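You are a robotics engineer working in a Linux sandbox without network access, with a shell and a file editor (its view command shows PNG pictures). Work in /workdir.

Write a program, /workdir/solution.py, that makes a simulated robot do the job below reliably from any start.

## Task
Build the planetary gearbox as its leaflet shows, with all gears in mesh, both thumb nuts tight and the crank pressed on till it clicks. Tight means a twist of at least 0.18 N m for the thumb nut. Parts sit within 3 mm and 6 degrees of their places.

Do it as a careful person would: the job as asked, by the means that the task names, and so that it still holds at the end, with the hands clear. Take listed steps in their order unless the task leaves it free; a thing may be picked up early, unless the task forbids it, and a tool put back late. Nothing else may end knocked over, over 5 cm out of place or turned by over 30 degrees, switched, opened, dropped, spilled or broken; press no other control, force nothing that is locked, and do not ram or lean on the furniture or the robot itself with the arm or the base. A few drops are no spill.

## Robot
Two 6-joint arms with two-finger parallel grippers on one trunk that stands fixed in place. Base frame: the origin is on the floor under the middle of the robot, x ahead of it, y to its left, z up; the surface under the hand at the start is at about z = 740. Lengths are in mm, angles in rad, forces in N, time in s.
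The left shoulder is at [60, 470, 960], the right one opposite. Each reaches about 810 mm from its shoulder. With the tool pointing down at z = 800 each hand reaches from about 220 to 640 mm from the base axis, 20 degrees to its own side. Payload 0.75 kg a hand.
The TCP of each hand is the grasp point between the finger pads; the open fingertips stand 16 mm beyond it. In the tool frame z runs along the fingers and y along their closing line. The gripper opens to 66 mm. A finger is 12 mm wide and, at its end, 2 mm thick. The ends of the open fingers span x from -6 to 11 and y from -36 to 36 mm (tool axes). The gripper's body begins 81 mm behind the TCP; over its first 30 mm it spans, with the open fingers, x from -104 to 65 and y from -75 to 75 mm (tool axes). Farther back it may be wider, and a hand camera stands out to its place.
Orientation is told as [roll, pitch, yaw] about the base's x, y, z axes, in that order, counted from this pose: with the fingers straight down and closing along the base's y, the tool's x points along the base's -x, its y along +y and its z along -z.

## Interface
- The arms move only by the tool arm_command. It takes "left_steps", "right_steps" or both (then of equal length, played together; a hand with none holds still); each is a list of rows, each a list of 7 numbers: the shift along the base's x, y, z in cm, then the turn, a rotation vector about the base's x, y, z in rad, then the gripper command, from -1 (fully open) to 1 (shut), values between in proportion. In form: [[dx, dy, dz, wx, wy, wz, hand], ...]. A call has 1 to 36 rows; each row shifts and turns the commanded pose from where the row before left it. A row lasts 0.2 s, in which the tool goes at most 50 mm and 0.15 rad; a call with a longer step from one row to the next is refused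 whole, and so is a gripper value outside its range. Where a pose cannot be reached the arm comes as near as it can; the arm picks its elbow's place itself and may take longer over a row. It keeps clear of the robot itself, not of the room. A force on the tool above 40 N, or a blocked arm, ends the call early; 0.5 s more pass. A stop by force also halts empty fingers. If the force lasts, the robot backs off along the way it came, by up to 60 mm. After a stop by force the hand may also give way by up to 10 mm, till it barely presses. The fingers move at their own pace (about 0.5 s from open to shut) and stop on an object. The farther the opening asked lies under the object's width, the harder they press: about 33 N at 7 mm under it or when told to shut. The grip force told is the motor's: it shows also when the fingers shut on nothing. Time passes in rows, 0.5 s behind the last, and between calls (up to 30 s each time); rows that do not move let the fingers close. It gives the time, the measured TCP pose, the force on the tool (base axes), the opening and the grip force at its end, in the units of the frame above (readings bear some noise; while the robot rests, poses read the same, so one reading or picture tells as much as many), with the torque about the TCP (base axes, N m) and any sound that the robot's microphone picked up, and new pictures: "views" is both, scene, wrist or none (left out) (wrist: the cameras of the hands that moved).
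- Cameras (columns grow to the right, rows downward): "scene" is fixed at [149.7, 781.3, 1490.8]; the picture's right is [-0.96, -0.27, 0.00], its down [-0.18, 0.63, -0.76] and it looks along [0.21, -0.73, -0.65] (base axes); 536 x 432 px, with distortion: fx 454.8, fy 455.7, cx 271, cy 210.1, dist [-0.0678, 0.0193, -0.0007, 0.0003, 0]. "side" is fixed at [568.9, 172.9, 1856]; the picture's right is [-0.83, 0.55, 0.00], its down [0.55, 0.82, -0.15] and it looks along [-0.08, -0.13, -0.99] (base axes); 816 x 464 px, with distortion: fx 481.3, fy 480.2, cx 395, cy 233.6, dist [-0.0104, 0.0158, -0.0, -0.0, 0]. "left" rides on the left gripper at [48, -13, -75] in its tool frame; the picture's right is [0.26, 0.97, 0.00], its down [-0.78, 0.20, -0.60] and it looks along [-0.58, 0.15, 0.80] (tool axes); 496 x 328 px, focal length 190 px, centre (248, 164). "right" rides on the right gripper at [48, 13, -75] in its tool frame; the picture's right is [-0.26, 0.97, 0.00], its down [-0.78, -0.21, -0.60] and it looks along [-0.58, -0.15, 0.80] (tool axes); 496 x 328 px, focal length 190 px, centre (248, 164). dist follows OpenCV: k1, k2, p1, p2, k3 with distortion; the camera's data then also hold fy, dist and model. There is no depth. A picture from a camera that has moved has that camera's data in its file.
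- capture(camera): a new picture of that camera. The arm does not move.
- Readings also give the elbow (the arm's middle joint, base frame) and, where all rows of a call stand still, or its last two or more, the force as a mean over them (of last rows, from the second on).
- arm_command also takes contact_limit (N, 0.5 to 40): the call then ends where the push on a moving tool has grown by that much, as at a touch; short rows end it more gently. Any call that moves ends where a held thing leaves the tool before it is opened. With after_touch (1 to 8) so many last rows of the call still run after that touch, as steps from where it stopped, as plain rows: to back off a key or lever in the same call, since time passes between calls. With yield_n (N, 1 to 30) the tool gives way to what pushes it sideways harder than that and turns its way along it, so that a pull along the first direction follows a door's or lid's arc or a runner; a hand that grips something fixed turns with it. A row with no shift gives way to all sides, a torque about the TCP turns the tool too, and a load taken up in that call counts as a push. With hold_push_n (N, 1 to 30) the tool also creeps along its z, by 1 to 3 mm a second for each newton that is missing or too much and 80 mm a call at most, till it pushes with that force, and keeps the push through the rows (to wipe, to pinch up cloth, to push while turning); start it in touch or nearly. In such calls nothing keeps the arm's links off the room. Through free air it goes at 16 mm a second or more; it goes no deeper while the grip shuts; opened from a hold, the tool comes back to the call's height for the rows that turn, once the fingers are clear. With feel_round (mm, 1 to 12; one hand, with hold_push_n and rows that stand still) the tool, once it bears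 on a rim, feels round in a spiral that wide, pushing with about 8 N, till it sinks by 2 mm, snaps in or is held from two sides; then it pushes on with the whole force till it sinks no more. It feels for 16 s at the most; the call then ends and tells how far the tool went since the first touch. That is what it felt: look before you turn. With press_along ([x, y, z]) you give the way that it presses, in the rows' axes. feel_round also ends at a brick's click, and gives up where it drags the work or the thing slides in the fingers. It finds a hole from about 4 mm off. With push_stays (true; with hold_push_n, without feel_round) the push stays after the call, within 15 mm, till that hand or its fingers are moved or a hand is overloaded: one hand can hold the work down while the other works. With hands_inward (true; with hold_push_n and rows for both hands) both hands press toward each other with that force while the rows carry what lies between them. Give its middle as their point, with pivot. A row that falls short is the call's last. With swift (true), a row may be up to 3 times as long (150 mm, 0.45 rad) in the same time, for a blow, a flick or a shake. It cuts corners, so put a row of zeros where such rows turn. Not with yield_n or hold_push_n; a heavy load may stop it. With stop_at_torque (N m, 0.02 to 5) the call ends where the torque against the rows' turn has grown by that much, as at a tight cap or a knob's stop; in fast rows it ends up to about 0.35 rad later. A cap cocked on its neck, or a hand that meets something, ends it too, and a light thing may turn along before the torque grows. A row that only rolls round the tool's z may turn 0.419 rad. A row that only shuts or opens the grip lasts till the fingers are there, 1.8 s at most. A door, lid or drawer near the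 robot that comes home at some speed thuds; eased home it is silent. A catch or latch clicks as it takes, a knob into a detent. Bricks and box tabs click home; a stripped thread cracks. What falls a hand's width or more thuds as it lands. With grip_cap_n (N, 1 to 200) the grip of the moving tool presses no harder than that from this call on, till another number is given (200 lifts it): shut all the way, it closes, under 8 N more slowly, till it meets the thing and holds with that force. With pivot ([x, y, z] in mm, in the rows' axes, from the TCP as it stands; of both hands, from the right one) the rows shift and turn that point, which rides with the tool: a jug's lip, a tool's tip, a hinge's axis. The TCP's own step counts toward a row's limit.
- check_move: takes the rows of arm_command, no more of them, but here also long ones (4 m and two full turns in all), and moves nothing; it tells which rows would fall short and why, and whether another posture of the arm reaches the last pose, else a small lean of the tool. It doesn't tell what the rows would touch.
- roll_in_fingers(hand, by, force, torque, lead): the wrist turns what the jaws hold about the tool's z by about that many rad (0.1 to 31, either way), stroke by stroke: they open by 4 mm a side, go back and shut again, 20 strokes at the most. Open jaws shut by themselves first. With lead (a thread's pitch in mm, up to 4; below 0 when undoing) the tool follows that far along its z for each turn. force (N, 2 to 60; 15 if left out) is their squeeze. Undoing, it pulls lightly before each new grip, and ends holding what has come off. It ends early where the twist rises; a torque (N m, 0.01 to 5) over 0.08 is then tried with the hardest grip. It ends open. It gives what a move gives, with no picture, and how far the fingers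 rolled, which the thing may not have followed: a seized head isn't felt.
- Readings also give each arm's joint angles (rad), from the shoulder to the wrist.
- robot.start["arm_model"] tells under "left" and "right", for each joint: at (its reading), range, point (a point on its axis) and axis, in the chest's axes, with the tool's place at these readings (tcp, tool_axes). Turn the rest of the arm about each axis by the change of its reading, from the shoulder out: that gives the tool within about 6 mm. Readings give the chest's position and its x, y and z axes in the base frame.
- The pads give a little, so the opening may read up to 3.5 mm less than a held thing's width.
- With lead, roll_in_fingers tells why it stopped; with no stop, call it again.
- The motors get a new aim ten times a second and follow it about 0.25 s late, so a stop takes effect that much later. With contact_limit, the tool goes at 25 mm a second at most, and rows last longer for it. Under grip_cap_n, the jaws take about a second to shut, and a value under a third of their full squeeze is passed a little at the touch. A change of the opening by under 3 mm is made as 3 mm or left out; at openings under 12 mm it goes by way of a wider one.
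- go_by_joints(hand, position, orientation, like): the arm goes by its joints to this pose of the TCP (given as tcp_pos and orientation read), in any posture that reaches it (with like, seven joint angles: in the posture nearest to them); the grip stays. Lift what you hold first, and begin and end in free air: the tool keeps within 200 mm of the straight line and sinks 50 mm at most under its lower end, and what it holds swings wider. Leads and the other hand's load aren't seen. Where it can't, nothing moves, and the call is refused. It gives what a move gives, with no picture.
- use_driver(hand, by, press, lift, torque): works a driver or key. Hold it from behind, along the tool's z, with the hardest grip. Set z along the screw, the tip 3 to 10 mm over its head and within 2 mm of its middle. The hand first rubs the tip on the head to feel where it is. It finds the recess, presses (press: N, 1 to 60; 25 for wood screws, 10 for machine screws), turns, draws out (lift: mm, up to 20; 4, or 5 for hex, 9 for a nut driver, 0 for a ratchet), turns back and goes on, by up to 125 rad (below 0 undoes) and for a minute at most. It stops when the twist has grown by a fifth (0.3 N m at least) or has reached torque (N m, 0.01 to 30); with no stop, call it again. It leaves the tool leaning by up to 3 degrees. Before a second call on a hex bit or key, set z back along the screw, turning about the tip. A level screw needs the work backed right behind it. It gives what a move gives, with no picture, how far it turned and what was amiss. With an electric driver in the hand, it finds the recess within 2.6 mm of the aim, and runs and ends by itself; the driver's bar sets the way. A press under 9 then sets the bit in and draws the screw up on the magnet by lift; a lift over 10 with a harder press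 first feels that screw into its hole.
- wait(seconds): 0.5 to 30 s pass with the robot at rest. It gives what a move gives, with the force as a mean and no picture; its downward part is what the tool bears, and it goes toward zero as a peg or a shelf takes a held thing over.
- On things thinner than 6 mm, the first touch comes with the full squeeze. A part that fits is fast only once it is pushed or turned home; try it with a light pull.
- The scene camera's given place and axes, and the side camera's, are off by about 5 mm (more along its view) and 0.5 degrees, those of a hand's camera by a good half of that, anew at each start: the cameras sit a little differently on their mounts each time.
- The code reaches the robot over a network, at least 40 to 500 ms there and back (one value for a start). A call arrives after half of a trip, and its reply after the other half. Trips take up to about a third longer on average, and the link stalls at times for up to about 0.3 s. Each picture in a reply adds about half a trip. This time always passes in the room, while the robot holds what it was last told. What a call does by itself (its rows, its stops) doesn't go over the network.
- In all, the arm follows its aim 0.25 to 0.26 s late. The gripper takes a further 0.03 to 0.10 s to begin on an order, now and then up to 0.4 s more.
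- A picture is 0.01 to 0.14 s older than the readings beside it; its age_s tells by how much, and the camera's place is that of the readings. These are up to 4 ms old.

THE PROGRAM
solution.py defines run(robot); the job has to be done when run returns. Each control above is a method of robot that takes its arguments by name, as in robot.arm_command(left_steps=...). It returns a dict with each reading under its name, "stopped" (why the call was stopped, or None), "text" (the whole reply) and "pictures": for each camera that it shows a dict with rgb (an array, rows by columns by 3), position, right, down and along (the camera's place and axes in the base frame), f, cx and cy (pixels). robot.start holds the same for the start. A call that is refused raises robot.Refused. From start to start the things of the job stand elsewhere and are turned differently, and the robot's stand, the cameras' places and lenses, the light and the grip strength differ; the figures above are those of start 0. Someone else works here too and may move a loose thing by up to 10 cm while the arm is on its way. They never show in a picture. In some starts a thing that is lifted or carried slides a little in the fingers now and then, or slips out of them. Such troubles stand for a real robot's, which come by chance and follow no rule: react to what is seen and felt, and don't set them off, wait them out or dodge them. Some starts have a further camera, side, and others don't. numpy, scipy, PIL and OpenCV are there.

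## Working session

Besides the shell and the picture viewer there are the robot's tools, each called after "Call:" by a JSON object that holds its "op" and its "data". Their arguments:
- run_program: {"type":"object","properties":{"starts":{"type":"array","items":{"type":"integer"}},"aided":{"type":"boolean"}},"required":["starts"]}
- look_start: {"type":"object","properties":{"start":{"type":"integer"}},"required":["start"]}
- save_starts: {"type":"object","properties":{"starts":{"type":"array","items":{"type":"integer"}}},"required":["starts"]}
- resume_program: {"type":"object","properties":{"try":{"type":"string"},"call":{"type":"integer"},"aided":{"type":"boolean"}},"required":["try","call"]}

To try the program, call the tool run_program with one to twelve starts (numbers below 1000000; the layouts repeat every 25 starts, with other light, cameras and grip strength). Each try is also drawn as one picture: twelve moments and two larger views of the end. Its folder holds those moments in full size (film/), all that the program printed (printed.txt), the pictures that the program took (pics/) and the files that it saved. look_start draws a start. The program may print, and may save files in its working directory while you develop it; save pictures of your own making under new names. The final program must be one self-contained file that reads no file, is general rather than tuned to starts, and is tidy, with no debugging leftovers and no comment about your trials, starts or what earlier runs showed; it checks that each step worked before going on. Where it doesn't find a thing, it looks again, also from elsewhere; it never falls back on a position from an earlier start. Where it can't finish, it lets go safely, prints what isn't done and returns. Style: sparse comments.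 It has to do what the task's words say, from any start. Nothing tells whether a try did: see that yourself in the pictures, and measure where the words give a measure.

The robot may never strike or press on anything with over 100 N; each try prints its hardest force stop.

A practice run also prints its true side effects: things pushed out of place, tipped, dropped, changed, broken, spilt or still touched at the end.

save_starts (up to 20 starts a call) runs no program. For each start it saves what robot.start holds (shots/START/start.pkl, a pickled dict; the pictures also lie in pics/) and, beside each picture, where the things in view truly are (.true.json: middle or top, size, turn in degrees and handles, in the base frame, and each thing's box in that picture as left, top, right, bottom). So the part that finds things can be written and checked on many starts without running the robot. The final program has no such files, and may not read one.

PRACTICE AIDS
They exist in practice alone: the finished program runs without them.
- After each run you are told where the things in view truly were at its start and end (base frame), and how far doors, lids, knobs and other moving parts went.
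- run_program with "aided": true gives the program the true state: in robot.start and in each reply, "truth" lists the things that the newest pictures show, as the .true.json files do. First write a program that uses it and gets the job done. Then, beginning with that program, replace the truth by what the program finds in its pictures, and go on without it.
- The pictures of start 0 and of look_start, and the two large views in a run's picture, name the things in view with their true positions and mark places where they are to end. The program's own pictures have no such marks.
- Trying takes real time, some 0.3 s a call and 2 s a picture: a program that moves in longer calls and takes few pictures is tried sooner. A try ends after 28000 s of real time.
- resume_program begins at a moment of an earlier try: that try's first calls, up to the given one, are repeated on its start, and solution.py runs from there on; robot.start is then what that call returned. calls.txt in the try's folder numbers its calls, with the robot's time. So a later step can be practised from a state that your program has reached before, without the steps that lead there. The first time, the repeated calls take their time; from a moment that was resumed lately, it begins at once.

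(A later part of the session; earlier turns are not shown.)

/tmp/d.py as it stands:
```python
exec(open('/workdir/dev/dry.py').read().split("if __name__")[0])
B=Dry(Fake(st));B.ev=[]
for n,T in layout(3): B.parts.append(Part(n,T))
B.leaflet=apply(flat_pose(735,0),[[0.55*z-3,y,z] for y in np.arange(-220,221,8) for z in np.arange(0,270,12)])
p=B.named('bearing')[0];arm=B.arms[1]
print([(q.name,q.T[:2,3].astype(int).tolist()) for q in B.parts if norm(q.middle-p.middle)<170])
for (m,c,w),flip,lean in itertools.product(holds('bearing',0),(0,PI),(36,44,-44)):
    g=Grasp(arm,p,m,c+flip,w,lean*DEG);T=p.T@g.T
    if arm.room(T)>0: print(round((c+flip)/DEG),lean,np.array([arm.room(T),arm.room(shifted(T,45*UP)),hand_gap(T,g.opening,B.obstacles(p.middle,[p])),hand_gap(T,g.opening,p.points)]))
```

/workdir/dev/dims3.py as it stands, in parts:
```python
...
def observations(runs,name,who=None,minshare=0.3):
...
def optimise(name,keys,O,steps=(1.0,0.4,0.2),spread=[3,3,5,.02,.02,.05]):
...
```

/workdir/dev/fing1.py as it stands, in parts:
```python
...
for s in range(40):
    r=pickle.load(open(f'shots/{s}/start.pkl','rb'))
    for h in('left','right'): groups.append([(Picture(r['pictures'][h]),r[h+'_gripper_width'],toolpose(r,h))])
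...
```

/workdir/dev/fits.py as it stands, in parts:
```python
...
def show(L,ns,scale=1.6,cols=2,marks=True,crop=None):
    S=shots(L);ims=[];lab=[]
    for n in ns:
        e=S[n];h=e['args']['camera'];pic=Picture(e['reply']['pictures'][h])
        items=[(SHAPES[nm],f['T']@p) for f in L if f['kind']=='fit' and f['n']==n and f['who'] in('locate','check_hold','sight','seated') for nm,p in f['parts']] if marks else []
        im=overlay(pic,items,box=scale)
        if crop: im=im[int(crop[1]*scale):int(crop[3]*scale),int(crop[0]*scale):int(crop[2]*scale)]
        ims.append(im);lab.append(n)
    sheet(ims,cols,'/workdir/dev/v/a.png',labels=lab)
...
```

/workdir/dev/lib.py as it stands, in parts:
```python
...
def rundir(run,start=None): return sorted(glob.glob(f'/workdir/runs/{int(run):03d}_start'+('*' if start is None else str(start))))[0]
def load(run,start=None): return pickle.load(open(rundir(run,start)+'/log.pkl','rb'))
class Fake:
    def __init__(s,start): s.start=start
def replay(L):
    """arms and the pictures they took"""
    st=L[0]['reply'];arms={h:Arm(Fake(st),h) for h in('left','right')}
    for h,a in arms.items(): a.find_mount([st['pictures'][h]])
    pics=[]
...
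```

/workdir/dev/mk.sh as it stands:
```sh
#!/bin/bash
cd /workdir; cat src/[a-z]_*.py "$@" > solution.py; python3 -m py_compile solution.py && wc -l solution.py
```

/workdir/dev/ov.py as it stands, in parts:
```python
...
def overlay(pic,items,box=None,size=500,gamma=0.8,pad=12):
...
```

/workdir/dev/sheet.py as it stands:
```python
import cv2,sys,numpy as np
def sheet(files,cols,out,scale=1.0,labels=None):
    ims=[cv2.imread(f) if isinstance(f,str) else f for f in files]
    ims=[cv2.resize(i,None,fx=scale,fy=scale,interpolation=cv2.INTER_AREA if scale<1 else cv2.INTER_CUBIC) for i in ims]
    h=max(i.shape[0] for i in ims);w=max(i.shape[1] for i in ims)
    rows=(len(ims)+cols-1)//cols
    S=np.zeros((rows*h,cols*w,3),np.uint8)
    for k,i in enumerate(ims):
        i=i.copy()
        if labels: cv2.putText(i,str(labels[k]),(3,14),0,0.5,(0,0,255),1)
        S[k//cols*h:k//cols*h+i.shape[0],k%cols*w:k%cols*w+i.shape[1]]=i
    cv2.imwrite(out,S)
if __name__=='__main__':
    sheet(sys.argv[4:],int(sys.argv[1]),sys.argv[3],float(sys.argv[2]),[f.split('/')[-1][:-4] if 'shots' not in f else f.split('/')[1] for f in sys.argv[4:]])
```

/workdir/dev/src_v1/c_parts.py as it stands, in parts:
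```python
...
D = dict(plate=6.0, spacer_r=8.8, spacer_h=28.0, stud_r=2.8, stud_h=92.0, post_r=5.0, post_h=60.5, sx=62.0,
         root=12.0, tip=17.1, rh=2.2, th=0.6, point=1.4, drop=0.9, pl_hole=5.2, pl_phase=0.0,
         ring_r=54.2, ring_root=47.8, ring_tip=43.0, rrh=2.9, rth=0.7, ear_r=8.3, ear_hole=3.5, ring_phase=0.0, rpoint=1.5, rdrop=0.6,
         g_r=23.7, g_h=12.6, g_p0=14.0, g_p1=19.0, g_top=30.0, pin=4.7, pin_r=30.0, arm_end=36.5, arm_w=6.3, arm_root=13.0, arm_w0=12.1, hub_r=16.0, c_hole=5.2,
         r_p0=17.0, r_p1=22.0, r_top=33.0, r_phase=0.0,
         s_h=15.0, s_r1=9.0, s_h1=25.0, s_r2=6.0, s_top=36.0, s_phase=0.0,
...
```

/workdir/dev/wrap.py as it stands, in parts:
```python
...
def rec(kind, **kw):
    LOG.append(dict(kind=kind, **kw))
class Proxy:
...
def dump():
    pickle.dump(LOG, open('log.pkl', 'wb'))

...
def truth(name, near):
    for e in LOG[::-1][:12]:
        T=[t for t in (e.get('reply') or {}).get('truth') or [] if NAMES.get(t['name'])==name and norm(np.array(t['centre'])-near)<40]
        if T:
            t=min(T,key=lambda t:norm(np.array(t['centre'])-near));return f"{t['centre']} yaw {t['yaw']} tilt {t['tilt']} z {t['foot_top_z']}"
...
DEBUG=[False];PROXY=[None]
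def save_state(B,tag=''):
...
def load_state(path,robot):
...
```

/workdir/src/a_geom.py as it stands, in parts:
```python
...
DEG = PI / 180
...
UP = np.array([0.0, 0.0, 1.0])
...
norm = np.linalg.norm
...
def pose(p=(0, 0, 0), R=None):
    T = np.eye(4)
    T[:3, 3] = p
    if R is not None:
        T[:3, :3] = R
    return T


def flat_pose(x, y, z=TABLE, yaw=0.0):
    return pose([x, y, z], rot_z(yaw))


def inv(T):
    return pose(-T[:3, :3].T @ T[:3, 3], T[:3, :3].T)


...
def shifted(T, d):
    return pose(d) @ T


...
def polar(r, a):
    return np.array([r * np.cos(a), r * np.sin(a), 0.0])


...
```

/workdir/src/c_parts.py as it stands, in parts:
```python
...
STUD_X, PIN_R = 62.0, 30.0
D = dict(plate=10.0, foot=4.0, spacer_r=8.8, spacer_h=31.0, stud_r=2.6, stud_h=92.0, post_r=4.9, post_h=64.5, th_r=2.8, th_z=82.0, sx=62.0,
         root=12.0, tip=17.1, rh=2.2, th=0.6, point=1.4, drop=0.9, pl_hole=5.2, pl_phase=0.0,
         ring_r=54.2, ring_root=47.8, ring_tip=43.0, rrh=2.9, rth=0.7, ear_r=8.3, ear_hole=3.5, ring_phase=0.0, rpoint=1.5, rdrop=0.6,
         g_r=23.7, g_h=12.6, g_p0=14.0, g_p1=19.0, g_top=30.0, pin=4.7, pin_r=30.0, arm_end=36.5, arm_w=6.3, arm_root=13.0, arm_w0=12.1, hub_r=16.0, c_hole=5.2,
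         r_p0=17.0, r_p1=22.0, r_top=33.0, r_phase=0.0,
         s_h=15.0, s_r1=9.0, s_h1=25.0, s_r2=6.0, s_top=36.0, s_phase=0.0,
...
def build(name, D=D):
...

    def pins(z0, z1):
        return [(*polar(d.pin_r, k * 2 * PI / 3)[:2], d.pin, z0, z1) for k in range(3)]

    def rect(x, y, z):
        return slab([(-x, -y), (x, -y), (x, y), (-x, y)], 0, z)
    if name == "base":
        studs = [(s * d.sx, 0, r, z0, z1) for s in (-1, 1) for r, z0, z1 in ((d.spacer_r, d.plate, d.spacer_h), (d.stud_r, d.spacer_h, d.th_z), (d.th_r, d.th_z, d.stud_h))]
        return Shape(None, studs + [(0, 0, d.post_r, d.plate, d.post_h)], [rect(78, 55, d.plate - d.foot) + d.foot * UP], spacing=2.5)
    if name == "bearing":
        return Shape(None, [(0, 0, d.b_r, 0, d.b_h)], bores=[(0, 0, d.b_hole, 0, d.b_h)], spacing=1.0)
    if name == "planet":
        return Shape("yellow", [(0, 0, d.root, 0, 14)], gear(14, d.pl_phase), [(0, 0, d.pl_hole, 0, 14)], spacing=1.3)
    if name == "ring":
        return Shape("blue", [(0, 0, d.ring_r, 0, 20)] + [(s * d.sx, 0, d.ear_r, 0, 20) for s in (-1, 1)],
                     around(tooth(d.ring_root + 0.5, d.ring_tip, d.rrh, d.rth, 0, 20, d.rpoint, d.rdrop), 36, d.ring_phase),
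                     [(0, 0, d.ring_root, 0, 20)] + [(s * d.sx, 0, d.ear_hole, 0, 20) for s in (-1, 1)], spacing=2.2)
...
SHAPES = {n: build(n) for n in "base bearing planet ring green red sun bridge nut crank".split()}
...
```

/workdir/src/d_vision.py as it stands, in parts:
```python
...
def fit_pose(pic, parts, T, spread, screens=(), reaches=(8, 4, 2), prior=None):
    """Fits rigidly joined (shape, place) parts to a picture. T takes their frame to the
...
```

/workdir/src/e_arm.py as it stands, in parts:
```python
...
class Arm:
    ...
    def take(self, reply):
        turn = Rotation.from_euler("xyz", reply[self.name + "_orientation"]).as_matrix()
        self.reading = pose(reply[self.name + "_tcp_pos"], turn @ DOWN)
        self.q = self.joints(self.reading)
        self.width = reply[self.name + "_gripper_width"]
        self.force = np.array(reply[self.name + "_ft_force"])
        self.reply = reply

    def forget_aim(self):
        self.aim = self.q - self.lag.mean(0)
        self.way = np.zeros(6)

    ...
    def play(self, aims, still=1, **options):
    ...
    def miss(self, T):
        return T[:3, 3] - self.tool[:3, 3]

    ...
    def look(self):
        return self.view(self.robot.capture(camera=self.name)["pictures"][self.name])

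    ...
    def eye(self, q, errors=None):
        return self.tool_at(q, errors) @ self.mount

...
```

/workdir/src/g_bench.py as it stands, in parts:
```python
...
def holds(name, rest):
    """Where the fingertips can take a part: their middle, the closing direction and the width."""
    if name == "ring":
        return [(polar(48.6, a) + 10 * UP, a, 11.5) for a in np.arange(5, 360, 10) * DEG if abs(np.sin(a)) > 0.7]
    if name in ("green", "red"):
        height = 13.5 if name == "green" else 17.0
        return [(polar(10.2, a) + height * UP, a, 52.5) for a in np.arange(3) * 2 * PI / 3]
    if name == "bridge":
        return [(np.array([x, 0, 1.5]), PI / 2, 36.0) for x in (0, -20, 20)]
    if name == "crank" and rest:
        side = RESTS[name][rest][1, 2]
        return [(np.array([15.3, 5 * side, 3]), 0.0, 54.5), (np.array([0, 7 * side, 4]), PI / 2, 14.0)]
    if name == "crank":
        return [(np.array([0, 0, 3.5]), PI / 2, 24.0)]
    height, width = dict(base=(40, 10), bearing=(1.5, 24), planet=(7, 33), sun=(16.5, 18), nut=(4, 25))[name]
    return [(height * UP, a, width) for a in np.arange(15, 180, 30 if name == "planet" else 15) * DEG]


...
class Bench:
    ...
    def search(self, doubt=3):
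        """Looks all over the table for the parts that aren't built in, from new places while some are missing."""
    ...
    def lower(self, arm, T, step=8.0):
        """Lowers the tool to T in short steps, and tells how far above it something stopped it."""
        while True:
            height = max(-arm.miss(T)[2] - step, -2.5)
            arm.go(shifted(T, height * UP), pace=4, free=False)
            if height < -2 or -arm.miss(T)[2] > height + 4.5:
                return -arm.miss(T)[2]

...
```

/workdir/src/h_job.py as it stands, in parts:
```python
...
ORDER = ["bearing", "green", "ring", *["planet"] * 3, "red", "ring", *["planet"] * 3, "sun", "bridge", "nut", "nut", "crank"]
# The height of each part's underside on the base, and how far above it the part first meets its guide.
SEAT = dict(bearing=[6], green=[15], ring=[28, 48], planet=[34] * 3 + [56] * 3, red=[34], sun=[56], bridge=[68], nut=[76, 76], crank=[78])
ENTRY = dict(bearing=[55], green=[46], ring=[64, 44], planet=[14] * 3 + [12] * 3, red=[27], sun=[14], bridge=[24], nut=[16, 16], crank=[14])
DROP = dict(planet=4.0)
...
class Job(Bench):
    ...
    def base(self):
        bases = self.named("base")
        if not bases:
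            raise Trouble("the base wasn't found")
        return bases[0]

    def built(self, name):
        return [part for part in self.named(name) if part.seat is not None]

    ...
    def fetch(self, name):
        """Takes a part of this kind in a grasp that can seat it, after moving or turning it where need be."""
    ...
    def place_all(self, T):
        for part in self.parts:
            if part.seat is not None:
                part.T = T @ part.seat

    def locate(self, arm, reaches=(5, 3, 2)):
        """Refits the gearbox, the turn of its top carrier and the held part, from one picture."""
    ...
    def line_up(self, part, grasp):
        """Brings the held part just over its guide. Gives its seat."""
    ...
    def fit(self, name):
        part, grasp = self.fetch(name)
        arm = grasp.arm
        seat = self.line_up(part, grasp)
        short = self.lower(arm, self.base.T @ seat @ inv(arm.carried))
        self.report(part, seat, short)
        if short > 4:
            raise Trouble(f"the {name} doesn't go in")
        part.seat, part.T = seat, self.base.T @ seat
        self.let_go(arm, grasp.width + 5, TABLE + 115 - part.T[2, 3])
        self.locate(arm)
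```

View /workdir/dev/v/a.png

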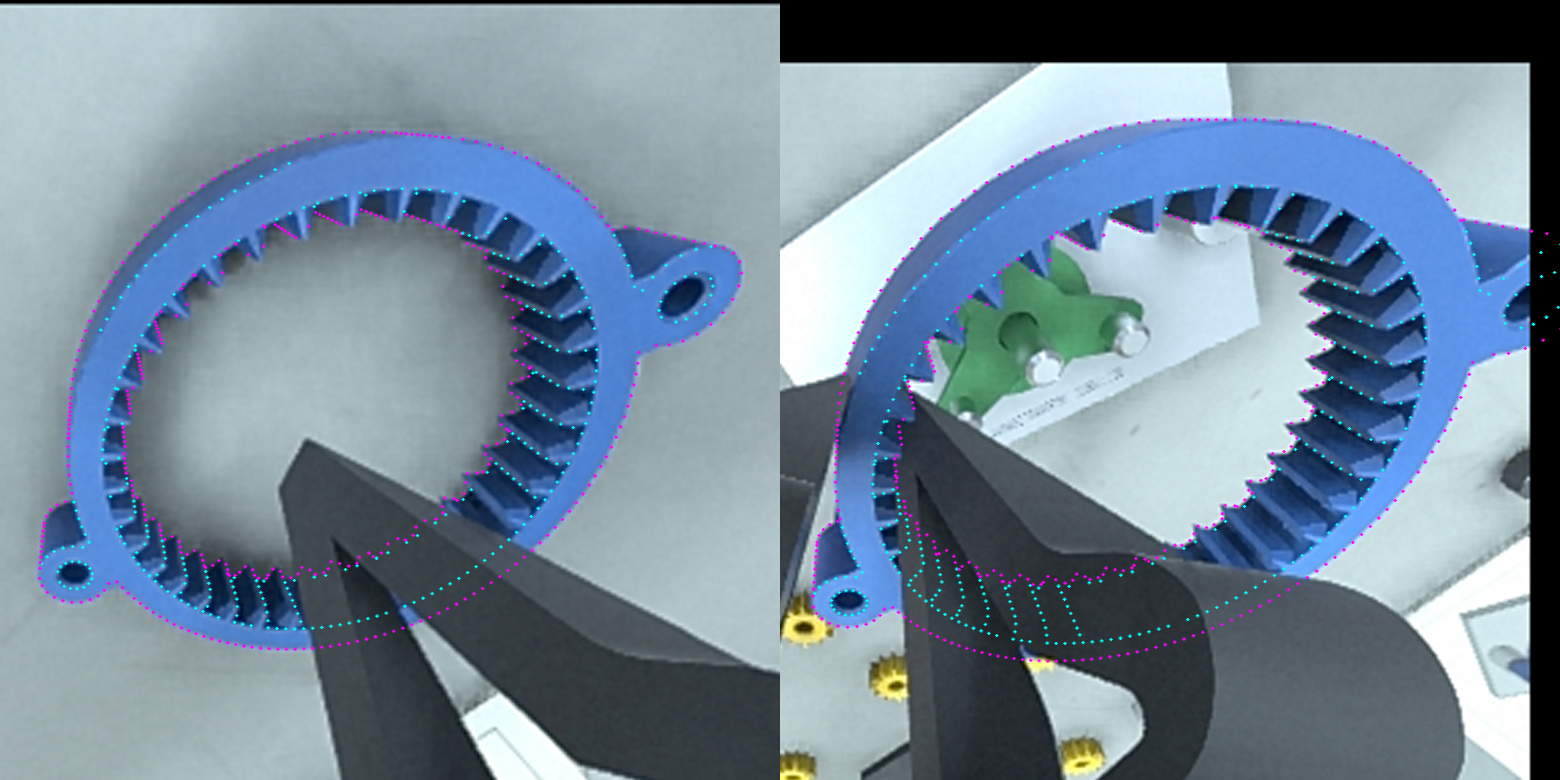

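```bash
cd /workdir; python3 - <<'E'
s=open('/workdir/src/c_parts.py').read()
s=s.replace("foot=4.0,","foot=4.0, px=77.0, py=54.2,").replace("rect(78, 55,","rect(d.px, d.py,")
s=s.replace("ring_r=54.2, ring_root=47.8, ring_tip=43.0, rrh=2.9, rth=0.7, ear_r=8.3, ear_hole=3.5, ring_phase=0.0, rpoint=1.5","ring_r=54.5, ring_root=47.8, ring_tip=43.0, rrh=3.1, rth=0.7, ear_r=8.3, ear_hole=3.9, ring_phase=0.0, rpoint=1.8")
open('/workdir/src/c_parts.py','w').write(s)
E
cat > /tmp/z.py <<'E'
exec(open('/workdir/dev/dims3.py').read())
O=observations([(15,)],'base')
for o in O: o['T']=o['T']@pose([0,0,-2])
optimise('base',['px','py','spacer_h','stud_h','post_h','spacer_r','stud_r','th_r','post_r'],O,steps=(0.6,0.6,0.3,0.2))
for o in O: print(o['n'],(o['eye']@o['T'])[:3,3],end=' ')
print()
for o in O:
  if o['n'] in (141,249,263):
    for name,z in (('bearing',10),('green',19)):
      if (name=='bearing')==(o['n']==141):
        T=o['T']@flat_pose(0,0,z,90.6*DEG)
        f=fit_pose(o['pic'],[(SHAPES[name],np.eye(4))],T,[2,2,6,.003,.003,.1],[(SHAPES['base'],o['T'])]+[(SHAPES[n],T) for n,T in o['screens'] if n=='ring'],reaches=(4,3,2,2))
        print(o['n'],name,round(f.score,2),(inv(o['T'])@f.T)[:3,3])
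E
timeout 550 python3 /tmp/z.py
```

```text
base 18 0.78 {'px': 77.6, 'py': 54.2, 'spacer_h': 31.0, 'stud_h': 92.0, 'post_h': 65.1, 'spacer_r': 8.8, 'stud_r': 2.6, 'th_r': 2.8, 'post_r': 4.9}
base 18 0.781 {'px': 77.6, 'py': 54.2, 'spacer_h': 31.0, 'stud_h': 92.0, 'post_h': 65.1, 'spacer_r': 8.8, 'stud_r': 2.6, 'th_r': 2.8, 'post_r': 4.9}
base 18 0.787 {'px': 77.6, 'py': 54.2, 'spacer_h': 31.0, 'stud_h': 92.0, 'post_h': 65.1, 'spacer_r': 8.5, 'stud_r': 2.6, 'th_r': 2.5, 'post_r': 4.9}
base 18 0.792 {'px': 77.4, 'py': 54.2, 'spacer_h': 31.2, 'stud_h': 92.0, 'post_h': 65.1, 'spacer_r': 8.5, 'stud_r': 2.4, 'th_r': 2.3, 'post_r': 4.7}
75 [412.25  13.38 739.82] 79 [412.46  13.33 740.19] 81 [412.32  13.06 740.29] 95 [350.98   1.27 739.98] 110 [350.53   0.36 741.41] 112 [350.39   0.69 741.24] 119 [350.75   0.52 741.22] 126 [350.72   0.55 741.37] 141 [350.39   0.53 741.48] 216 [350.88   1.1  740.25] 218 [351.06   0.64 740.28] 225 [350.54   0.68 740.42] 232 [350.95   1.13 740.31] 249 [350.76   0.78 740.24] 263 [350.81   0.75 738.62] 268 [350.72   0.71 738.82] 275 [350.67   0.78 738.87] 282 [351.03   0.73 738.81] 
141 bearing 0.86 [ 0.77 -0.15 10.27]
249 green 0.59 [-0.36  0.21 19.93]
263 green 0.56 [-0.47  1.6  20.3 ]
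```

```bash
cd /workdir; python3 - <<'E'
import pickle
print({(k,tuple(sorted(v))) for s in range(40) for k,v in pickle.load(open(f'shots/{s}/start.pkl','rb'))['pictures'].items() if k in('left','right')})
print([ (round(p['left']['f'],1),round(p['right']['f'],1),p['left']['cx'],p['left']['rgb'].shape[1]) for s in range(8) for p in [pickle.load(open(f'shots/{s}/start.pkl','rb'))['pictures']]])
s=open('/workdir/src/c_parts.py').read()
s=s.replace("px=77.0, py=54.2, spacer_r=8.8, spacer_h=31.0, stud_r=2.6, stud_h=92.0, post_r=4.9, post_h=64.5, th_r=2.8","px=77.3, py=54.3, spacer_r=8.6, spacer_h=31.0, stud_r=2.5, stud_h=92.0, post_r=4.8, post_h=65.0, th_r=2.5")
open('/workdir/src/c_parts.py','w').write(s)
s=open('/workdir/src/h_job.py').read()
s=s.replace("SEAT = dict(bearing=[6], green=[15], ring=[28, 48], planet=[34] * 3 + [56] * 3, red=[34], sun=[56], bridge=[68], nut=[76, 76], crank=[78])","SEAT = dict(bearing=[10], green=[19], ring=[31, 51], planet=[38] * 3 + [60] * 3, red=[38], sun=[60], bridge=[71], nut=[79, 79], crank=[82])")
s=s.replace("ring=[64, 44], planet=[14] * 3 + [12] * 3, red=[27], sun=[14], bridge=[24], nut=[16, 16]","ring=[61, 41], planet=[13] * 3 + [11] * 3, red=[27], sun=[14], bridge=[25], nut=[13, 13]")
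s=s.replace('''        short = self.lower(arm, self.base.T @ seat @ inv(arm.carried))
        self.report(part, seat, short)
        if short > 4:
''','''        T = self.base.T @ shifted(seat, DROP.get(name, 0) * UP) @ inv(arm.carried)
        short = self.lower(arm, T)
        self.report(part, seat, short)
        if short > 4:
            self.locate(arm)
            arm.play([], still=5, hold_push_n=5, feel_round=4)
            arm.forget_aim()
            short = -arm.miss(T)[2]
            print(arm.reply["text"][:300])
            self.report(part, seat, short)
            self.locate(arm)
        if short > 4:
''')
open('/workdir/src/h_job.py','w').write(s)
E
cat > dev/t5.py <<'E'
def report(self, part, seat, short):
    a=next(a for a in self.arms if a.held is part)
    print('  ',part.name,a.name,'n',self.robot.n,'short',round(short,1),'miss',a.miss(self.base.T@seat@inv(a.carried))[:2],'F',a.force,'w',a.width)
Job.report=report
def run(robot):
    robot=PROXY[0]=Proxy(robot);rec('start',reply=robot.start)
    try:
        B=load_state(STATE,robot);DEBUG[0]=True;robot.n=int(STATE.split('state')[-1][:-4])
        FIX(B)
        for name in ORDER[sum(p.seat is not None for p in B.parts)-1:UPTO]:
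            for k in range(3):
                try: B.fit(name);break
                except Trouble as e:
                    print('trouble',e)
                    if any(a.held for a in B.arms): return
                    B.search()
            p=B.built(name)[-1];print(name,robot.n,p.middle,truth(name,p.middle));save_state(B)
    finally: dump()
E
cat > /tmp/cfg.py <<'E'
STATE='/workdir/runs/015_start13/state249.pkl';UPTO=13
def FIX(B):
    B.built('bearing')[0].seat[2,3]=10;B.built('green')[0].seat[2,3]=19;B.base.T[2,3]=740;B.place_all(B.base.T)
E
dev/mk.sh dev/wrap.py dev/t5.py /tmp/cfg.py
```

```text
{('left', ('age_s', 'along', 'cx', 'cy', 'down', 'f', 'position', 'rgb', 'right')), ('right', ('age_s', 'along', 'cx', 'cy', 'down', 'f', 'position', 'rgb', 'right'))}
[(190.1, 190.1, 248.0, 496), (190.1, 190.1, 248.0, 496), (190.1, 190.1, 248.0, 496), (190.1, 190.1, 248.0, 496), (190.1, 190.1, 248.0, 496), (190.1, 190.1, 248.0, 496), (190.1, 190.1, 248.0, 496), (190.1, 190.1, 248.0, 496)]
1566 solution.py
```

Call:
{"op": "resume_program", "data": {"try": "015_start13", "call": 249, "aided": true}}

```text
start 13: the program ran to its end; ended at 1106 s after 402 calls; force stops 0; side effects: none; picture: runs/016_start13/film.png
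truly, at the start (base frame, mm): gearbox base middle [413.0, 14.0, 786.0], turned 82.0 degrees; thrust bearing middle [542.0, -314.0, 744.0], turned 108.0 degrees; pulley carrier middle [587.0, -77.0, 755.0], turned -160.0 degrees; geared carrier middle [647.0, -373.0, 756.0], turned 57.0 degrees; ring gear middle [533.0, 231.0, 750.0], turned -115.0 degrees; ring gear middle [356.0, 192.0, 750.0], turned -10.0 degrees; planet gear middle [572.0, -260.0, 747.0], turned 17.0 degrees; planet gear middle [406.0, -216.0, 747.0], turned -60.0 degrees; planet gear middle [380.0, -352.0, 747.0], turned 99.0 degrees; planet gear middle [338.0, -183.0, 747.0], turned -160.0 degrees; planet gear middle [473.0, -159.0, 747.0], turned -129.0 degrees; planet gear middle [313.0, -265.0, 747.0], turned -156.0 degrees; sun gear middle [586.0, -189.0, 758.0], turned 72.0 degrees; bridge bar middle [307.0, 22.0, 744.0], turned -86.0 degrees; thumb nut middle [612.0, 24.0, 747.0], turned 153.0 degrees; thumb nut middle [347.0, 371.0, 747.0], turned -120.0 degrees
truly, at the end (base frame, mm): gearbox base middle [353.0, 2.0, 786.0], turned 52.0 degrees; thrust bearing middle [353.0, 3.0, 754.0], turned 156.0 degrees; pulley carrier middle [352.0, -5.0, 774.0], turned -99.0 degrees; geared carrier middle [346.0, -1.0, 792.0], turned -155.0 degrees; ring gear middle [353.0, 2.0, 781.0], turned -128.0 degrees; ring gear middle [352.0, 3.0, 801.0], turned 52.0 degrees; planet gear middle [355.0, 32.0, 803.0], turned 59.0 degrees; planet gear middle [380.0, 13.0, 783.0], turned 94.0 degrees; planet gear middle [325.0, -10.0, 803.0], turned 87.0 degrees; planet gear middle [348.0, -28.0, 783.0], turned -115.0 degrees; planet gear middle [377.0, -15.0, 803.0], turned 150.0 degrees; planet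 gear middle [329.0, 21.0, 783.0], turned 126.0 degrees; sun gear middle [353.0, 2.0, 814.0], turned -174.0 degrees; bridge bar middle [353.0, 3.0, 815.0], turned -128.0 degrees; thumb nut middle [612.0, 24.0, 747.0], turned 153.0 degrees; thumb nut middle [347.0, 371.0, 747.0], turned -120.0 degrees
 F [-0.4  1.6  6.1] w 10.8
t: 528.9
left_tcp_pos: [303.5, -4.1, 797.0]
left_orientation: [-0.021, 0.021, -1.483]
left_ft_force: [-0.8, 1.5, 0.7]
left_mean force: [-0.78, 1.56, 4.28]
left_ft_torque: [-0.09, -0.15, 0.03]
left_gripper_width: 10.5
left_finger_force: 31.0
left_joint angles: [1.093, 0.841, 0.0, 1.138, 0.012, 1.19, 
   ring left n 288 short -0.4 miss [ 1.23 -1.04] F [-0.8  1.5  0.7] w 10.5
ring 292 [350.55   0.44 780.49] [352.0, 2.0, 781.0] yaw -128.0 tilt 0 z [771.0, 791.0]
   planet right n 317 short -1.9 miss [-0.27  0.13] F [-0.8 -0.7  1.6] w 32.1
planet 320 [346.11 -29.6  785.98] [347.0, -28.0, 783.0] yaw -114.0 tilt 0 z [776.0, 790.0]
   planet right n 352 short 2.5 miss [-1.7  -1.99] F [-1.8 -3.2  5.6] w 32.1
planet 355 [378.33   9.   785.58] [381.0, 12.0, 783.0] yaw 98.0 tilt 0 z [776.0, 790.0]
   planet right n 388 short -2.9 miss [-0.67 -0.17] F [-2.3 -4.7  1.2] w 32.1
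planet 391 [379.52   9.92 785.78] [380.0, 13.0, 783.0] yaw 98.0 tilt 0 z [776.0, 790.0]
   red right n 422 short -1.8 miss [-0.29 -0.59] F [-1.6 -2.5  1.3] w 52.1
red 425 [344.36  -2.24 795.56] [346.0, 0.0, 792.0] yaw -159.0 tilt 0 z [776.0, 809.0]
   ring left n 459 short -0.2 miss [-0.33  0.29] F [0.8 1.1 2.9] w 10.8
ring 462 [350.94   1.73 781.31] [352.0, 2.0, 781.0] yaw -128.0 tilt 0 z [771.0, 791.0]
   planet right n 497 short -2.5 miss [0.19 0.43] F [-2.  -2.5  1.1] w 32.1
planet 500 [379.05  10.65 785.71] [380.0, 13.0, 783.0] yaw 97.0 tilt 0 z [776.0, 790.0]
   planet right n 526 short -1.4 miss [ 0.42 -0.16] F [-1.  -0.7  3. ] w 32.1
planet 529 [379.42   9.49 786.05] [380.0, 13.0, 783.0] yaw 97.0 tilt 0 z [776.0, 790.0]
   planet right n 562 short -5.3 miss [-1.14  0.06] F [4.7 8.6 0.4] w 32.1
planet 565 [377.69  11.2  786.64] [380.0, 13.0, 783.0] yaw 97.0 tilt 0 z [776.0, 790.0]
   sun right n 616 short 9.2 miss [-0.6  -1.58] F [-2.  -2.6  9.2] w 16.5
t: 1055.6
left_tcp_pos: [296.2, 447.4, 946.9]
left_orientation: [-0.05, -0.006, 0.033]
left_ft_force: [0.4, 0.8, 0.0]
left_mean force: [0.01, -0.12, -0.01]
left_ft_torque: [-0.01, -0.03, -0.04]
left_gripper_width: 16.7
left_finger_force: 0.0
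left_joint angles: [0.052, -0.33, 0.0, 2.3, 0.056, 1.162, 
   sun right n 618 short -4.5 miss [-2.63  1.02] F [3.2 5.1 3. ] w 16.5
sun 622 [349.6    0.21 819.2 ] [353.0, 2.0, 814.0] yaw -174.0 tilt 0 z [796.0, 832.0]
   bridge right n 648 short -0.2 miss [-1.51 -0.16] F [1.3 0.4 8. ] w 34.8
bridge 651 [350.26   1.07 816.23] [353.0, 3.0, 815.0] yaw -128.0 tilt 0 z [811.0, 819.0]
```

```bash
cd /workdir; head -c 700 runs/016_start13/printed.txt; grep -v "^left\|^right\|^chest" runs/016_start13/printed.txt | grep -i -A3 "feel\|sank\|touch" | head; tail -2 runs/016_start13/calls.txt; ls runs/016_start13; python3 - <<'E'
exec(open('/workdir/dev/lib.py').read())
for e in load(16):
    if e['kind']=='call' and 'feel_round' in e['args']:
        print({k:v for k,v in e['reply'].items() if k not in('pictures','truth','text') and not k.startswith(('left','right','chest'))})
        print([l for l in e['reply']['text'].split('\n') if not l.startswith(('left','right','chest'))])
E
cat > /tmp/z.py <<'E'
exec(open('/workdir/dev/dims3.py').read())
D.update(g_p1=17,g_p0=13,r_p1=20,r_p0=16)
O=observations([(15,),(16,)],'green',who=('sight','check_hold'))
optimise('green',['g_r','g_h','g_p0','g_p1','g_top','pin','arm_end','arm_w','arm_w0','hub_r','c_hole'],O,steps=(0.6,0.6,0.3),spread=[3,3,1.5,.01,.01,.05])
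ims=[overlay(o['pic'],[(SHAPES['green'],o['T'])],size=500) for o in sorted(O,key=lambda o:norm(o['T'][:3,3]))[:9:3]]
O=observations([(14,),(16,)],'red',who=('sight','check_hold'))
optimise('red',['r_p0','r_p1','r_top','r_phase','pin','arm_end','arm_w','arm_w0','hub_r','c_hole'],O,steps=(0.6,0.6,0.3),spread=[3,3,1.5,.01,.01,.05])
ims+=[overlay(o['pic'],[(SHAPES['red'],o['T'])],size=500) for o in sorted(O,key=lambda o:norm(o['T'][:3,3]))[:9:3]]
sheet(ims,3,'dev/v/a.png')
E
timeout 550 python3 /tmp/z.py
```

```text
   ring left n 286 short 61.5 miss [-0.66  0.78] F [-0.4  1.6  6.1] w 10.8
t: 528.9
left_tcp_pos: [303.5, -4.1, 797.0]
left_orientation: [-0.021, 0.021, -1.483]
left_ft_force: [-0.8, 1.5, 0.7]
left_mean force: [-0.78, 1.56, 4.28]
left_ft_torque: [-0.09, -0.15, 0.03]
left_gripper_width: 10.5
left_finger_force: 31.0
left_joint angles: [1.093, 0.841, 0.0, 1.138, 0.012, 1.19, 
   ring left n 288 short -0.4 miss [ 1.23 -1.04] F [-0.8  1.5  0.7] w 10.5
ring 292 [350.55   0.44 780.49] [352.0, 2.0, 781.0] yaw -128.0 tilt 0 z [771.0, 791.0]
   planet right n 317 short -1.9 miss [-0.27  0.13] F [-0.8 -0.7  1.6] w 32.1
planet 320 [346.11 -29.6  785.98] [347.0, -28.0, 783.0] yaw -114.0 tilt 0 z [776.0, 650 1105.4 s arm_command
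651 1105.7 s capture
calls.txt
film
film.png
log.pkl
pics
printed.txt
solution.py
state292.pkl
state320.pkl
state355.pkl
state391.pkl
state425.pkl
state462.pkl
state500.pkl
state529.pkl
state565.pkl
state622.pkl
state651.pkl
{'stopped': 'stopped in row 5 (left hand): it sank and bears again, or is held from two sides; the commanded pose is now the measured one', 't': 528.9, 'the left tool went since the first touch': [-1.5, 1.1, -61.6], 'stopped in row 5 (left hand)': 'it sank and bears again, or is held from two sides; the commanded pose is now the measured one'}
['t: 528.9', 'the left tool went since the first touch: [-1.5, 1.1, -61.6]', 'stopped in row 5 (left hand): it sank and bears again, or is held from two sides; the commanded pose is now the measured one']
{'stopped': 'stopped in row 5 (right hand): it sank and bears again, or is held from two sides; the commanded pose is now the measured one', 't': 1055.6, 'the right tool went since the first touch': [2.1, -2.7, -13.6], 'stopped in row 5 (right hand)': 'it sank and bears again, or is held from two sides; the commanded pose is now the measured one'}
['t: 1055.6', 'the right tool went since the first touch: [2.1, -2.7, -13.6]', 'stopped in row 5 (right hand): it sank and bears again, or is held from two sides; the commanded pose is now the measured one']Traceback (most recent call last):
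  File "/tmp/z.py", line 3, in <module>
    O=observations([(15,),(16,)],'green',who=('sight','check_hold'))
  File "<string>", line 5, in observations
  File "<string>", line 14, in replay
  File "<string>", line 531, in __init__
KeyError: 'left'
```

View /workdir/dev/v/a.png

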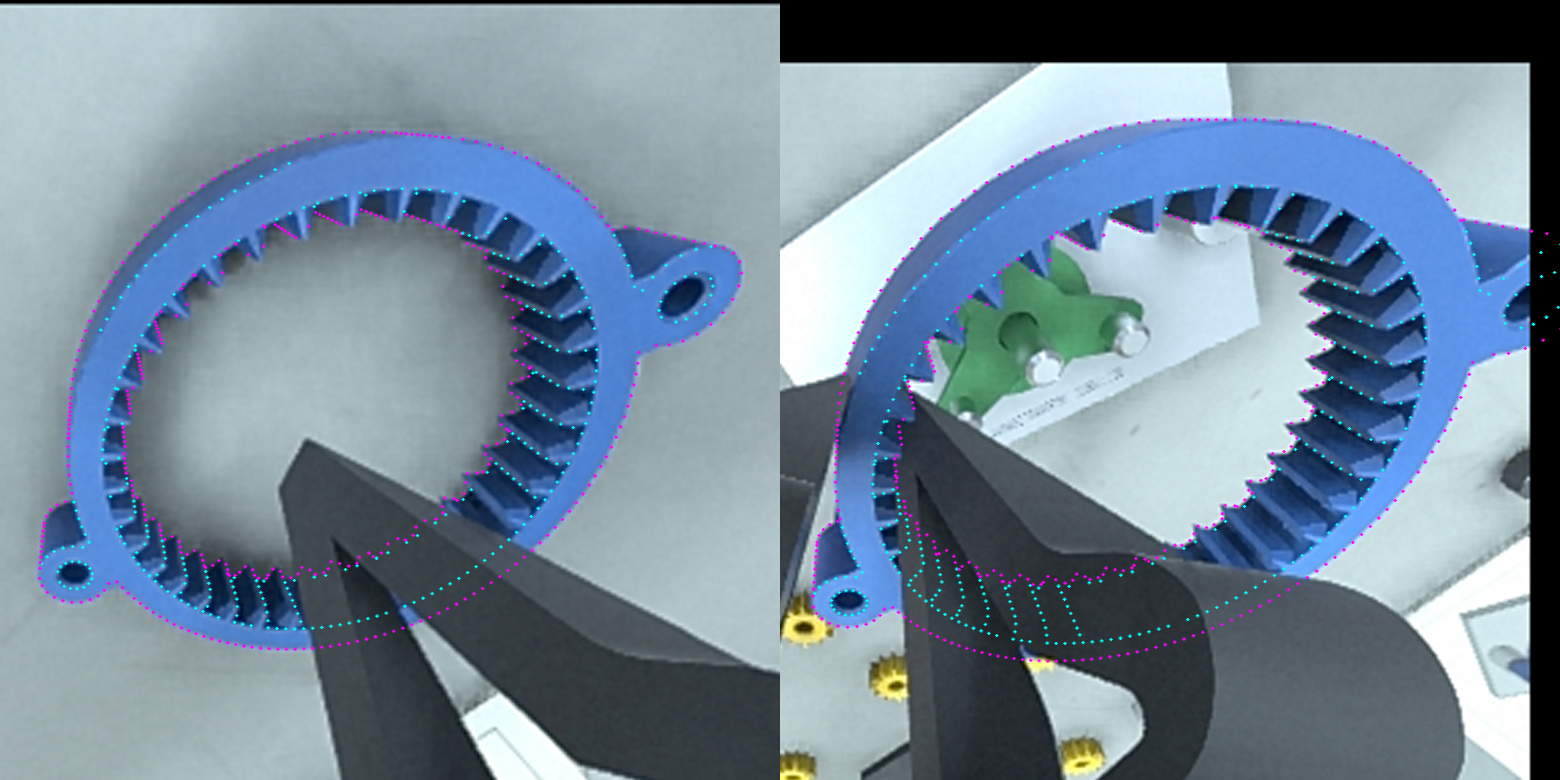

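```bash
cd /workdir; python3 - <<'E'
s=open('dev/lib.py').read()
s=s.replace("def load(run,start=None): return pickle.load(open(rundir(run,start)+'/log.pkl','rb'))","""def load(run,start=None):
    d=rundir(run,start);L=pickle.load(open(d+'/log.pkl','rb'))
    if len(L[0]['reply'].get('pictures') or {})<2:
        for d0 in sorted(glob.glob('/workdir/runs/*_'+d.split('_')[-1]+'/log.pkl'))[::-1]:
            st=pickle.load(open(d0,'rb'))[0]
            if len(st['reply'].get('pictures') or {})>2: L[0]=st;break
    return L""")
open('dev/lib.py','w').write(s)
E
timeout 550 python3 /tmp/z.py
```

```text
green 13 0.58 {'g_r': 23.7, 'g_h': 12.0, 'g_p0': 11.8, 'g_p1': 17, 'g_top': 28.8, 'pin': 4.7, 'arm_end': 37.1, 'arm_w': 6.3, 'arm_w0': 12.1, 'hub_r': 16.0, 'c_hole': 5.2}
green 13 0.584 {'g_r': 23.7, 'g_h': 12.0, 'g_p0': 12.4, 'g_p1': 17, 'g_top': 28.8, 'pin': 4.7, 'arm_end': 37.1, 'arm_w': 6.3, 'arm_w0': 12.1, 'hub_r': 16.0, 'c_hole': 5.2}
green 13 0.588 {'g_r': 23.7, 'g_h': 12.0, 'g_p0': 12.1, 'g_p1': 17, 'g_top': 28.8, 'pin': 5.0, 'arm_end': 37.1, 'arm_w': 6.3, 'arm_w0': 12.1, 'hub_r': 16.0, 'c_hole': 5.2}
red 11 0.588 {'r_p0': 15.4, 'r_p1': 20.6, 'r_top': 32.4, 'r_phase': 0.0, 'pin': 5.0, 'arm_end': 37.7, 'arm_w': 6.3, 'arm_w0': 12.1, 'hub_r': 16.0, 'c_hole': 5.2}
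red 11 0.6 {'r_p0': 14.8, 'r_p1': 20.0, 'r_top': 32.4, 'r_phase': 0.0, 'pin': 5.0, 'arm_end': 37.7, 'arm_w': 6.3, 'arm_w0': 12.1, 'hub_r': 16.0, 'c_hole': 5.2}
red 11 0.604 {'r_p0': 14.8, 'r_p1': 20.0, 'r_top': 32.4, 'r_phase': 0.0, 'pin': 5.0, 'arm_end': 37.4, 'arm_w': 6.3, 'arm_w0': 11.8, 'hub_r': 16.0, 'c_hole': 5.2}
```

View /workdir/dev/v/a.png

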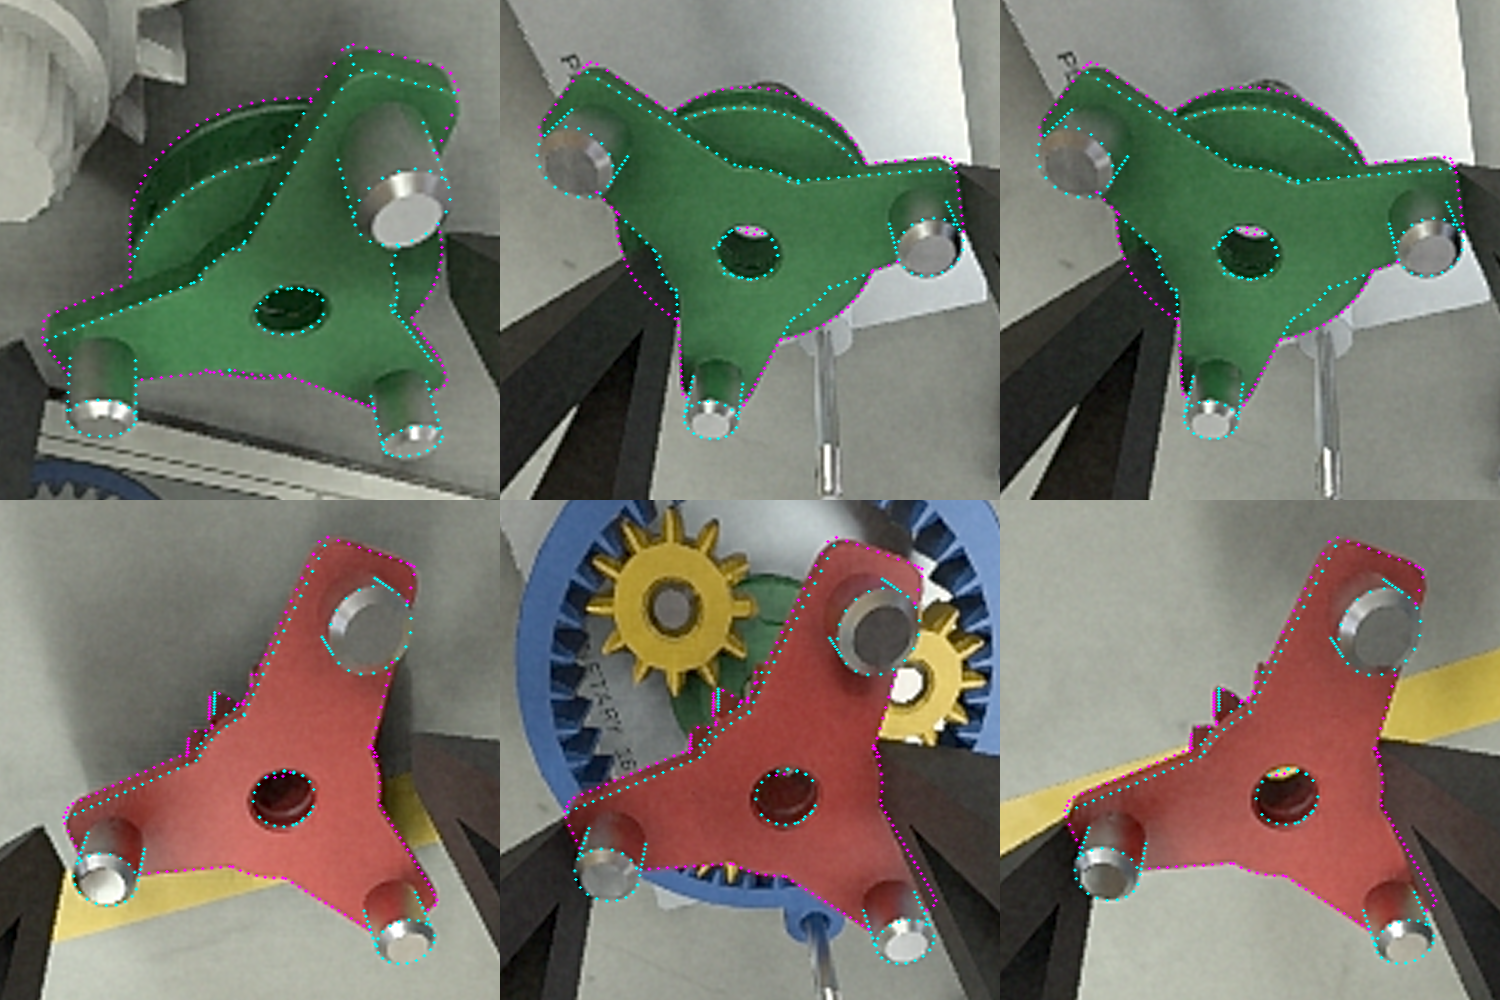

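```bash
cd /workdir; python3 - <<'E'
s=open('/workdir/src/c_parts.py').read()
s=s.replace("g_h=12.6, g_p0=14.0, g_p1=19.0, g_top=30.0, pin=4.7, pin_r=30.0, arm_end=36.5, arm_w=6.3, arm_root=13.0, arm_w0=12.1","g_h=12.0, g_p0=12.0, g_p1=17.0, g_top=29.0, pin=5.0, pin_r=30.0, arm_end=37.3, arm_w=6.3, arm_root=13.0, arm_w0=12.0")
s=s.replace("r_p0=17.0, r_p1=22.0, r_top=33.0","r_p0=15.0, r_p1=20.0, r_top=32.2")
open('/workdir/src/c_parts.py','w').write(s)
s=open('/workdir/src/g_bench.py').read()
s=s.replace('''height = 13.5 if name == "green" else 17.0
        return [(polar(10.2, a) + height * UP, a, 52.5)''','''height = 13.2 if name == "green" else 15.8
        return [(polar(10.6, a) + height * UP, a, 53.2)''')
open('/workdir/src/g_bench.py','w').write(s)
s=open('/workdir/src/h_job.py').read()
s=s.replace("planet=[38] * 3 + [60] * 3, red=[38], sun=[60]","planet=[36] * 3 + [56] * 3, red=[36], sun=[56]")
s=s.replace("planet=[13] * 3 + [11] * 3, red=[27], sun=[14], bridge=[25]","planet=[15] * 6, red=[29], sun=[14], bridge=[21]")
open('/workdir/src/h_job.py','w').write(s)
E
cat > dev/t6.py <<'E'
def info(r): return [l for l in r['text'].split('\n') if not l.startswith(('left','right','chest'))]
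def run(robot):
    robot=PROXY[0]=Proxy(robot);rec('start',reply=robot.start)
    try:
        B=load_state('/workdir/runs/016_start13/state651.pkl',robot);DEBUG[0]=True;robot.n=651
        for p in B.parts:
            if p.seat is not None and p.name in('planet','red','sun'): p.seat[2,3]=36 if p.seat[2,3]<45 else 56
        B.place_all(B.base.T)
        part,grasp=B.fetch('nut');a=grasp.arm
        seat=B.line_up(part,grasp);save_state(B)
        T=B.base.T@seat@inv(a.carried)
        short=B.lower(a,T,4);B.locate(a);print(robot.n,'short',short,a.miss(T),a.force,truth('nut',part.middle));save_state(B)
        for k in range(5):
            r=robot.roll_in_fingers(hand=a.name,by=[3,12,31,31,31][k],force=15,torque=0.25,lead=0.8);a.take(r);a.forget_aim()
            a.look();print(robot.n,info(r),a.miss(T),a.force,truth('nut',part.middle),truth('base',B.base.middle))
    finally: dump()
E
dev/mk.sh dev/wrap.py dev/t6.py
```

```text
1561 solution.py
```

Call:
{"op": "resume_program", "data": {"try": "016_start13", "call": 651, "aided": true}}

```text
start 13: the program ran to its end; ended at 2042 s after 391 calls; force stops 0; side effects: none; picture: runs/017_start13/film.png
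truly, at the start (base frame, mm): gearbox base middle [413.0, 14.0, 786.0], turned 82.0 degrees; thrust bearing middle [542.0, -314.0, 744.0], turned 108.0 degrees; pulley carrier middle [587.0, -77.0, 755.0], turned -160.0 degrees; geared carrier middle [647.0, -373.0, 756.0], turned 57.0 degrees; ring gear middle [533.0, 231.0, 750.0], turned -115.0 degrees; ring gear middle [356.0, 192.0, 750.0], turned -10.0 degrees; planet gear middle [572.0, -260.0, 747.0], turned 17.0 degrees; planet gear middle [406.0, -216.0, 747.0], turned -60.0 degrees; planet gear middle [380.0, -352.0, 747.0], turned 99.0 degrees; planet gear middle [338.0, -183.0, 747.0], turned -160.0 degrees; planet gear middle [473.0, -159.0, 747.0], turned -129.0 degrees; planet gear middle [313.0, -265.0, 747.0], turned -156.0 degrees; sun gear middle [586.0, -189.0, 758.0], turned 72.0 degrees; bridge bar middle [307.0, 22.0, 744.0], turned -86.0 degrees; thumb nut middle [612.0, 24.0, 747.0], turned 153.0 degrees; thumb nut middle [347.0, 371.0, 747.0], turned -120.0 degrees
truly, at the end (base frame, mm): gearbox base middle [353.0, 5.0, 786.0], turned 53.0 degrees; pulley carrier middle [353.0, -2.0, 774.0], turned -97.0 degrees; geared carrier middle [347.0, 1.0, 792.0], turned -154.0 degrees; ring gear middle [353.0, 4.0, 781.0], turned -127.0 degrees; ring gear middle [353.0, 4.0, 801.0], turned 53.0 degrees; planet gear middle [355.0, 34.0, 803.0], turned 60.0 degrees; planet gear middle [381.0, 16.0, 783.0], turned 97.0 degrees; planet gear middle [327.0, -9.0, 803.0], turned 90.0 degrees; planet gear middle [350.0, -25.0, 783.0], turned -113.0 degrees; planet gear middle [378.0, -12.0, 803.0], turned 151.0 degrees; planet gear middle [330.0, 22.0, 783.0], turned 126.0 degrees; sun gear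 middle [353.0, 4.0, 814.0], turned -173.0 degrees; bridge bar middle [353.0, 4.0, 815.0], turned -127.0 degrees; thumb nut middle [612.0, 24.0, 747.0], turned 153.0 degrees; thumb nut middle [391.0, 54.0, 830.0], turned -83.0 degrees; hand crank middle [272.0, -108.0, 750.0], turned -166.0 degrees
1032 short 3.2208571060518807 [-1.4  -0.27 -3.22] [-0.8  1.7 -4.3] [392.0, 52.0, 833.0] yaw -166.0 tilt 0 z [825.0, 840.0]
1034 ['t: 1825.7', 'fingers rolled: 3.002', 'strokes: 3'] [-1.13 -1.14  0.7 ] [-2.6  4.3  0.3] [393.0, 52.0, 831.0] yaw 24.0 tilt 0 z [824.0, 838.0] [354.0, 3.0, 786.0] yaw 51.0 tilt 0 z [740.0, 832.0]
1036 ['t: 1886.8', 'fingers rolled: 4.084', 'strokes: 7'] [ 0.1  -4.47  3.54] [-4.4  4.6  0.2] [392.0, 54.0, 831.0] yaw 75.0 tilt 0 z [824.0, 838.0] [354.0, 5.0, 786.0] yaw 52.0 tilt 0 z [740.0, 832.0]
1038 ['t: 1917.5', 'fingers rolled: 0.052', 'strokes: 3', 'stopped: the arm has no room for the strokes'] [-0.6  -4.41  2.67] [-0.5  1.2 -0.4] [392.0, 55.0, 831.0] yaw 71.0 tilt 0 z [823.0, 838.0] [354.0, 6.0, 786.0] yaw 53.0 tilt 0 z [740.0, 832.0]
1040 ['t: 1979.9', 'fingers rolled: 0.052', 'strokes: 3'] [ 0.03 -1.78  0.21] [ 0.6 -2.1  1.6] [391.0, 55.0, 830.0] yaw 68.0 tilt 0 z [823.0, 837.0] [354.0, 5.0, 786.0] yaw 53.0 tilt 0 z [740.0, 832.0]
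1042 ['t: 2041.8', 'fingers rolled: 2.653', 'strokes: 3'] [ 1.93 -2.89 -0.32] [-0.2  2.6  0.4] [391.0, 54.0, 830.0] yaw -83.0 tilt 0 z [823.0, 837.0] [353.0, 5.0, 786.0] yaw 53.0 tilt 0 z [740.0, 832.0]
```

```bash
cd /workdir; python3 - <<'E'
exec(open('/workdir/dev/lib.py').read())
L=load(17)
print([ (e['n'],round(e['reply']['t'])) for e in L if e['kind']=='call' and e['name']=='capture'])
for e in L:
    if e['kind']=='call' and (e['n'] in (652,653,654,660,700,701,702,703,704,900,901) or e['n']>1028) and e['name']!='capture':
        r=e['reply'];print(e['n'],e['name'],[ (k,len(v)) for k,v in e['args'].items() if 'steps' in k],r['left_tcp_pos'],np.array(r['left_joint angles']),r['left_gripper_width'],r['left_ft_torque'],r['stopped'])
E
```

```text
Traceback (most recent call last):
  File "<stdin>", line 3, in <module>
KeyError: 't'
```

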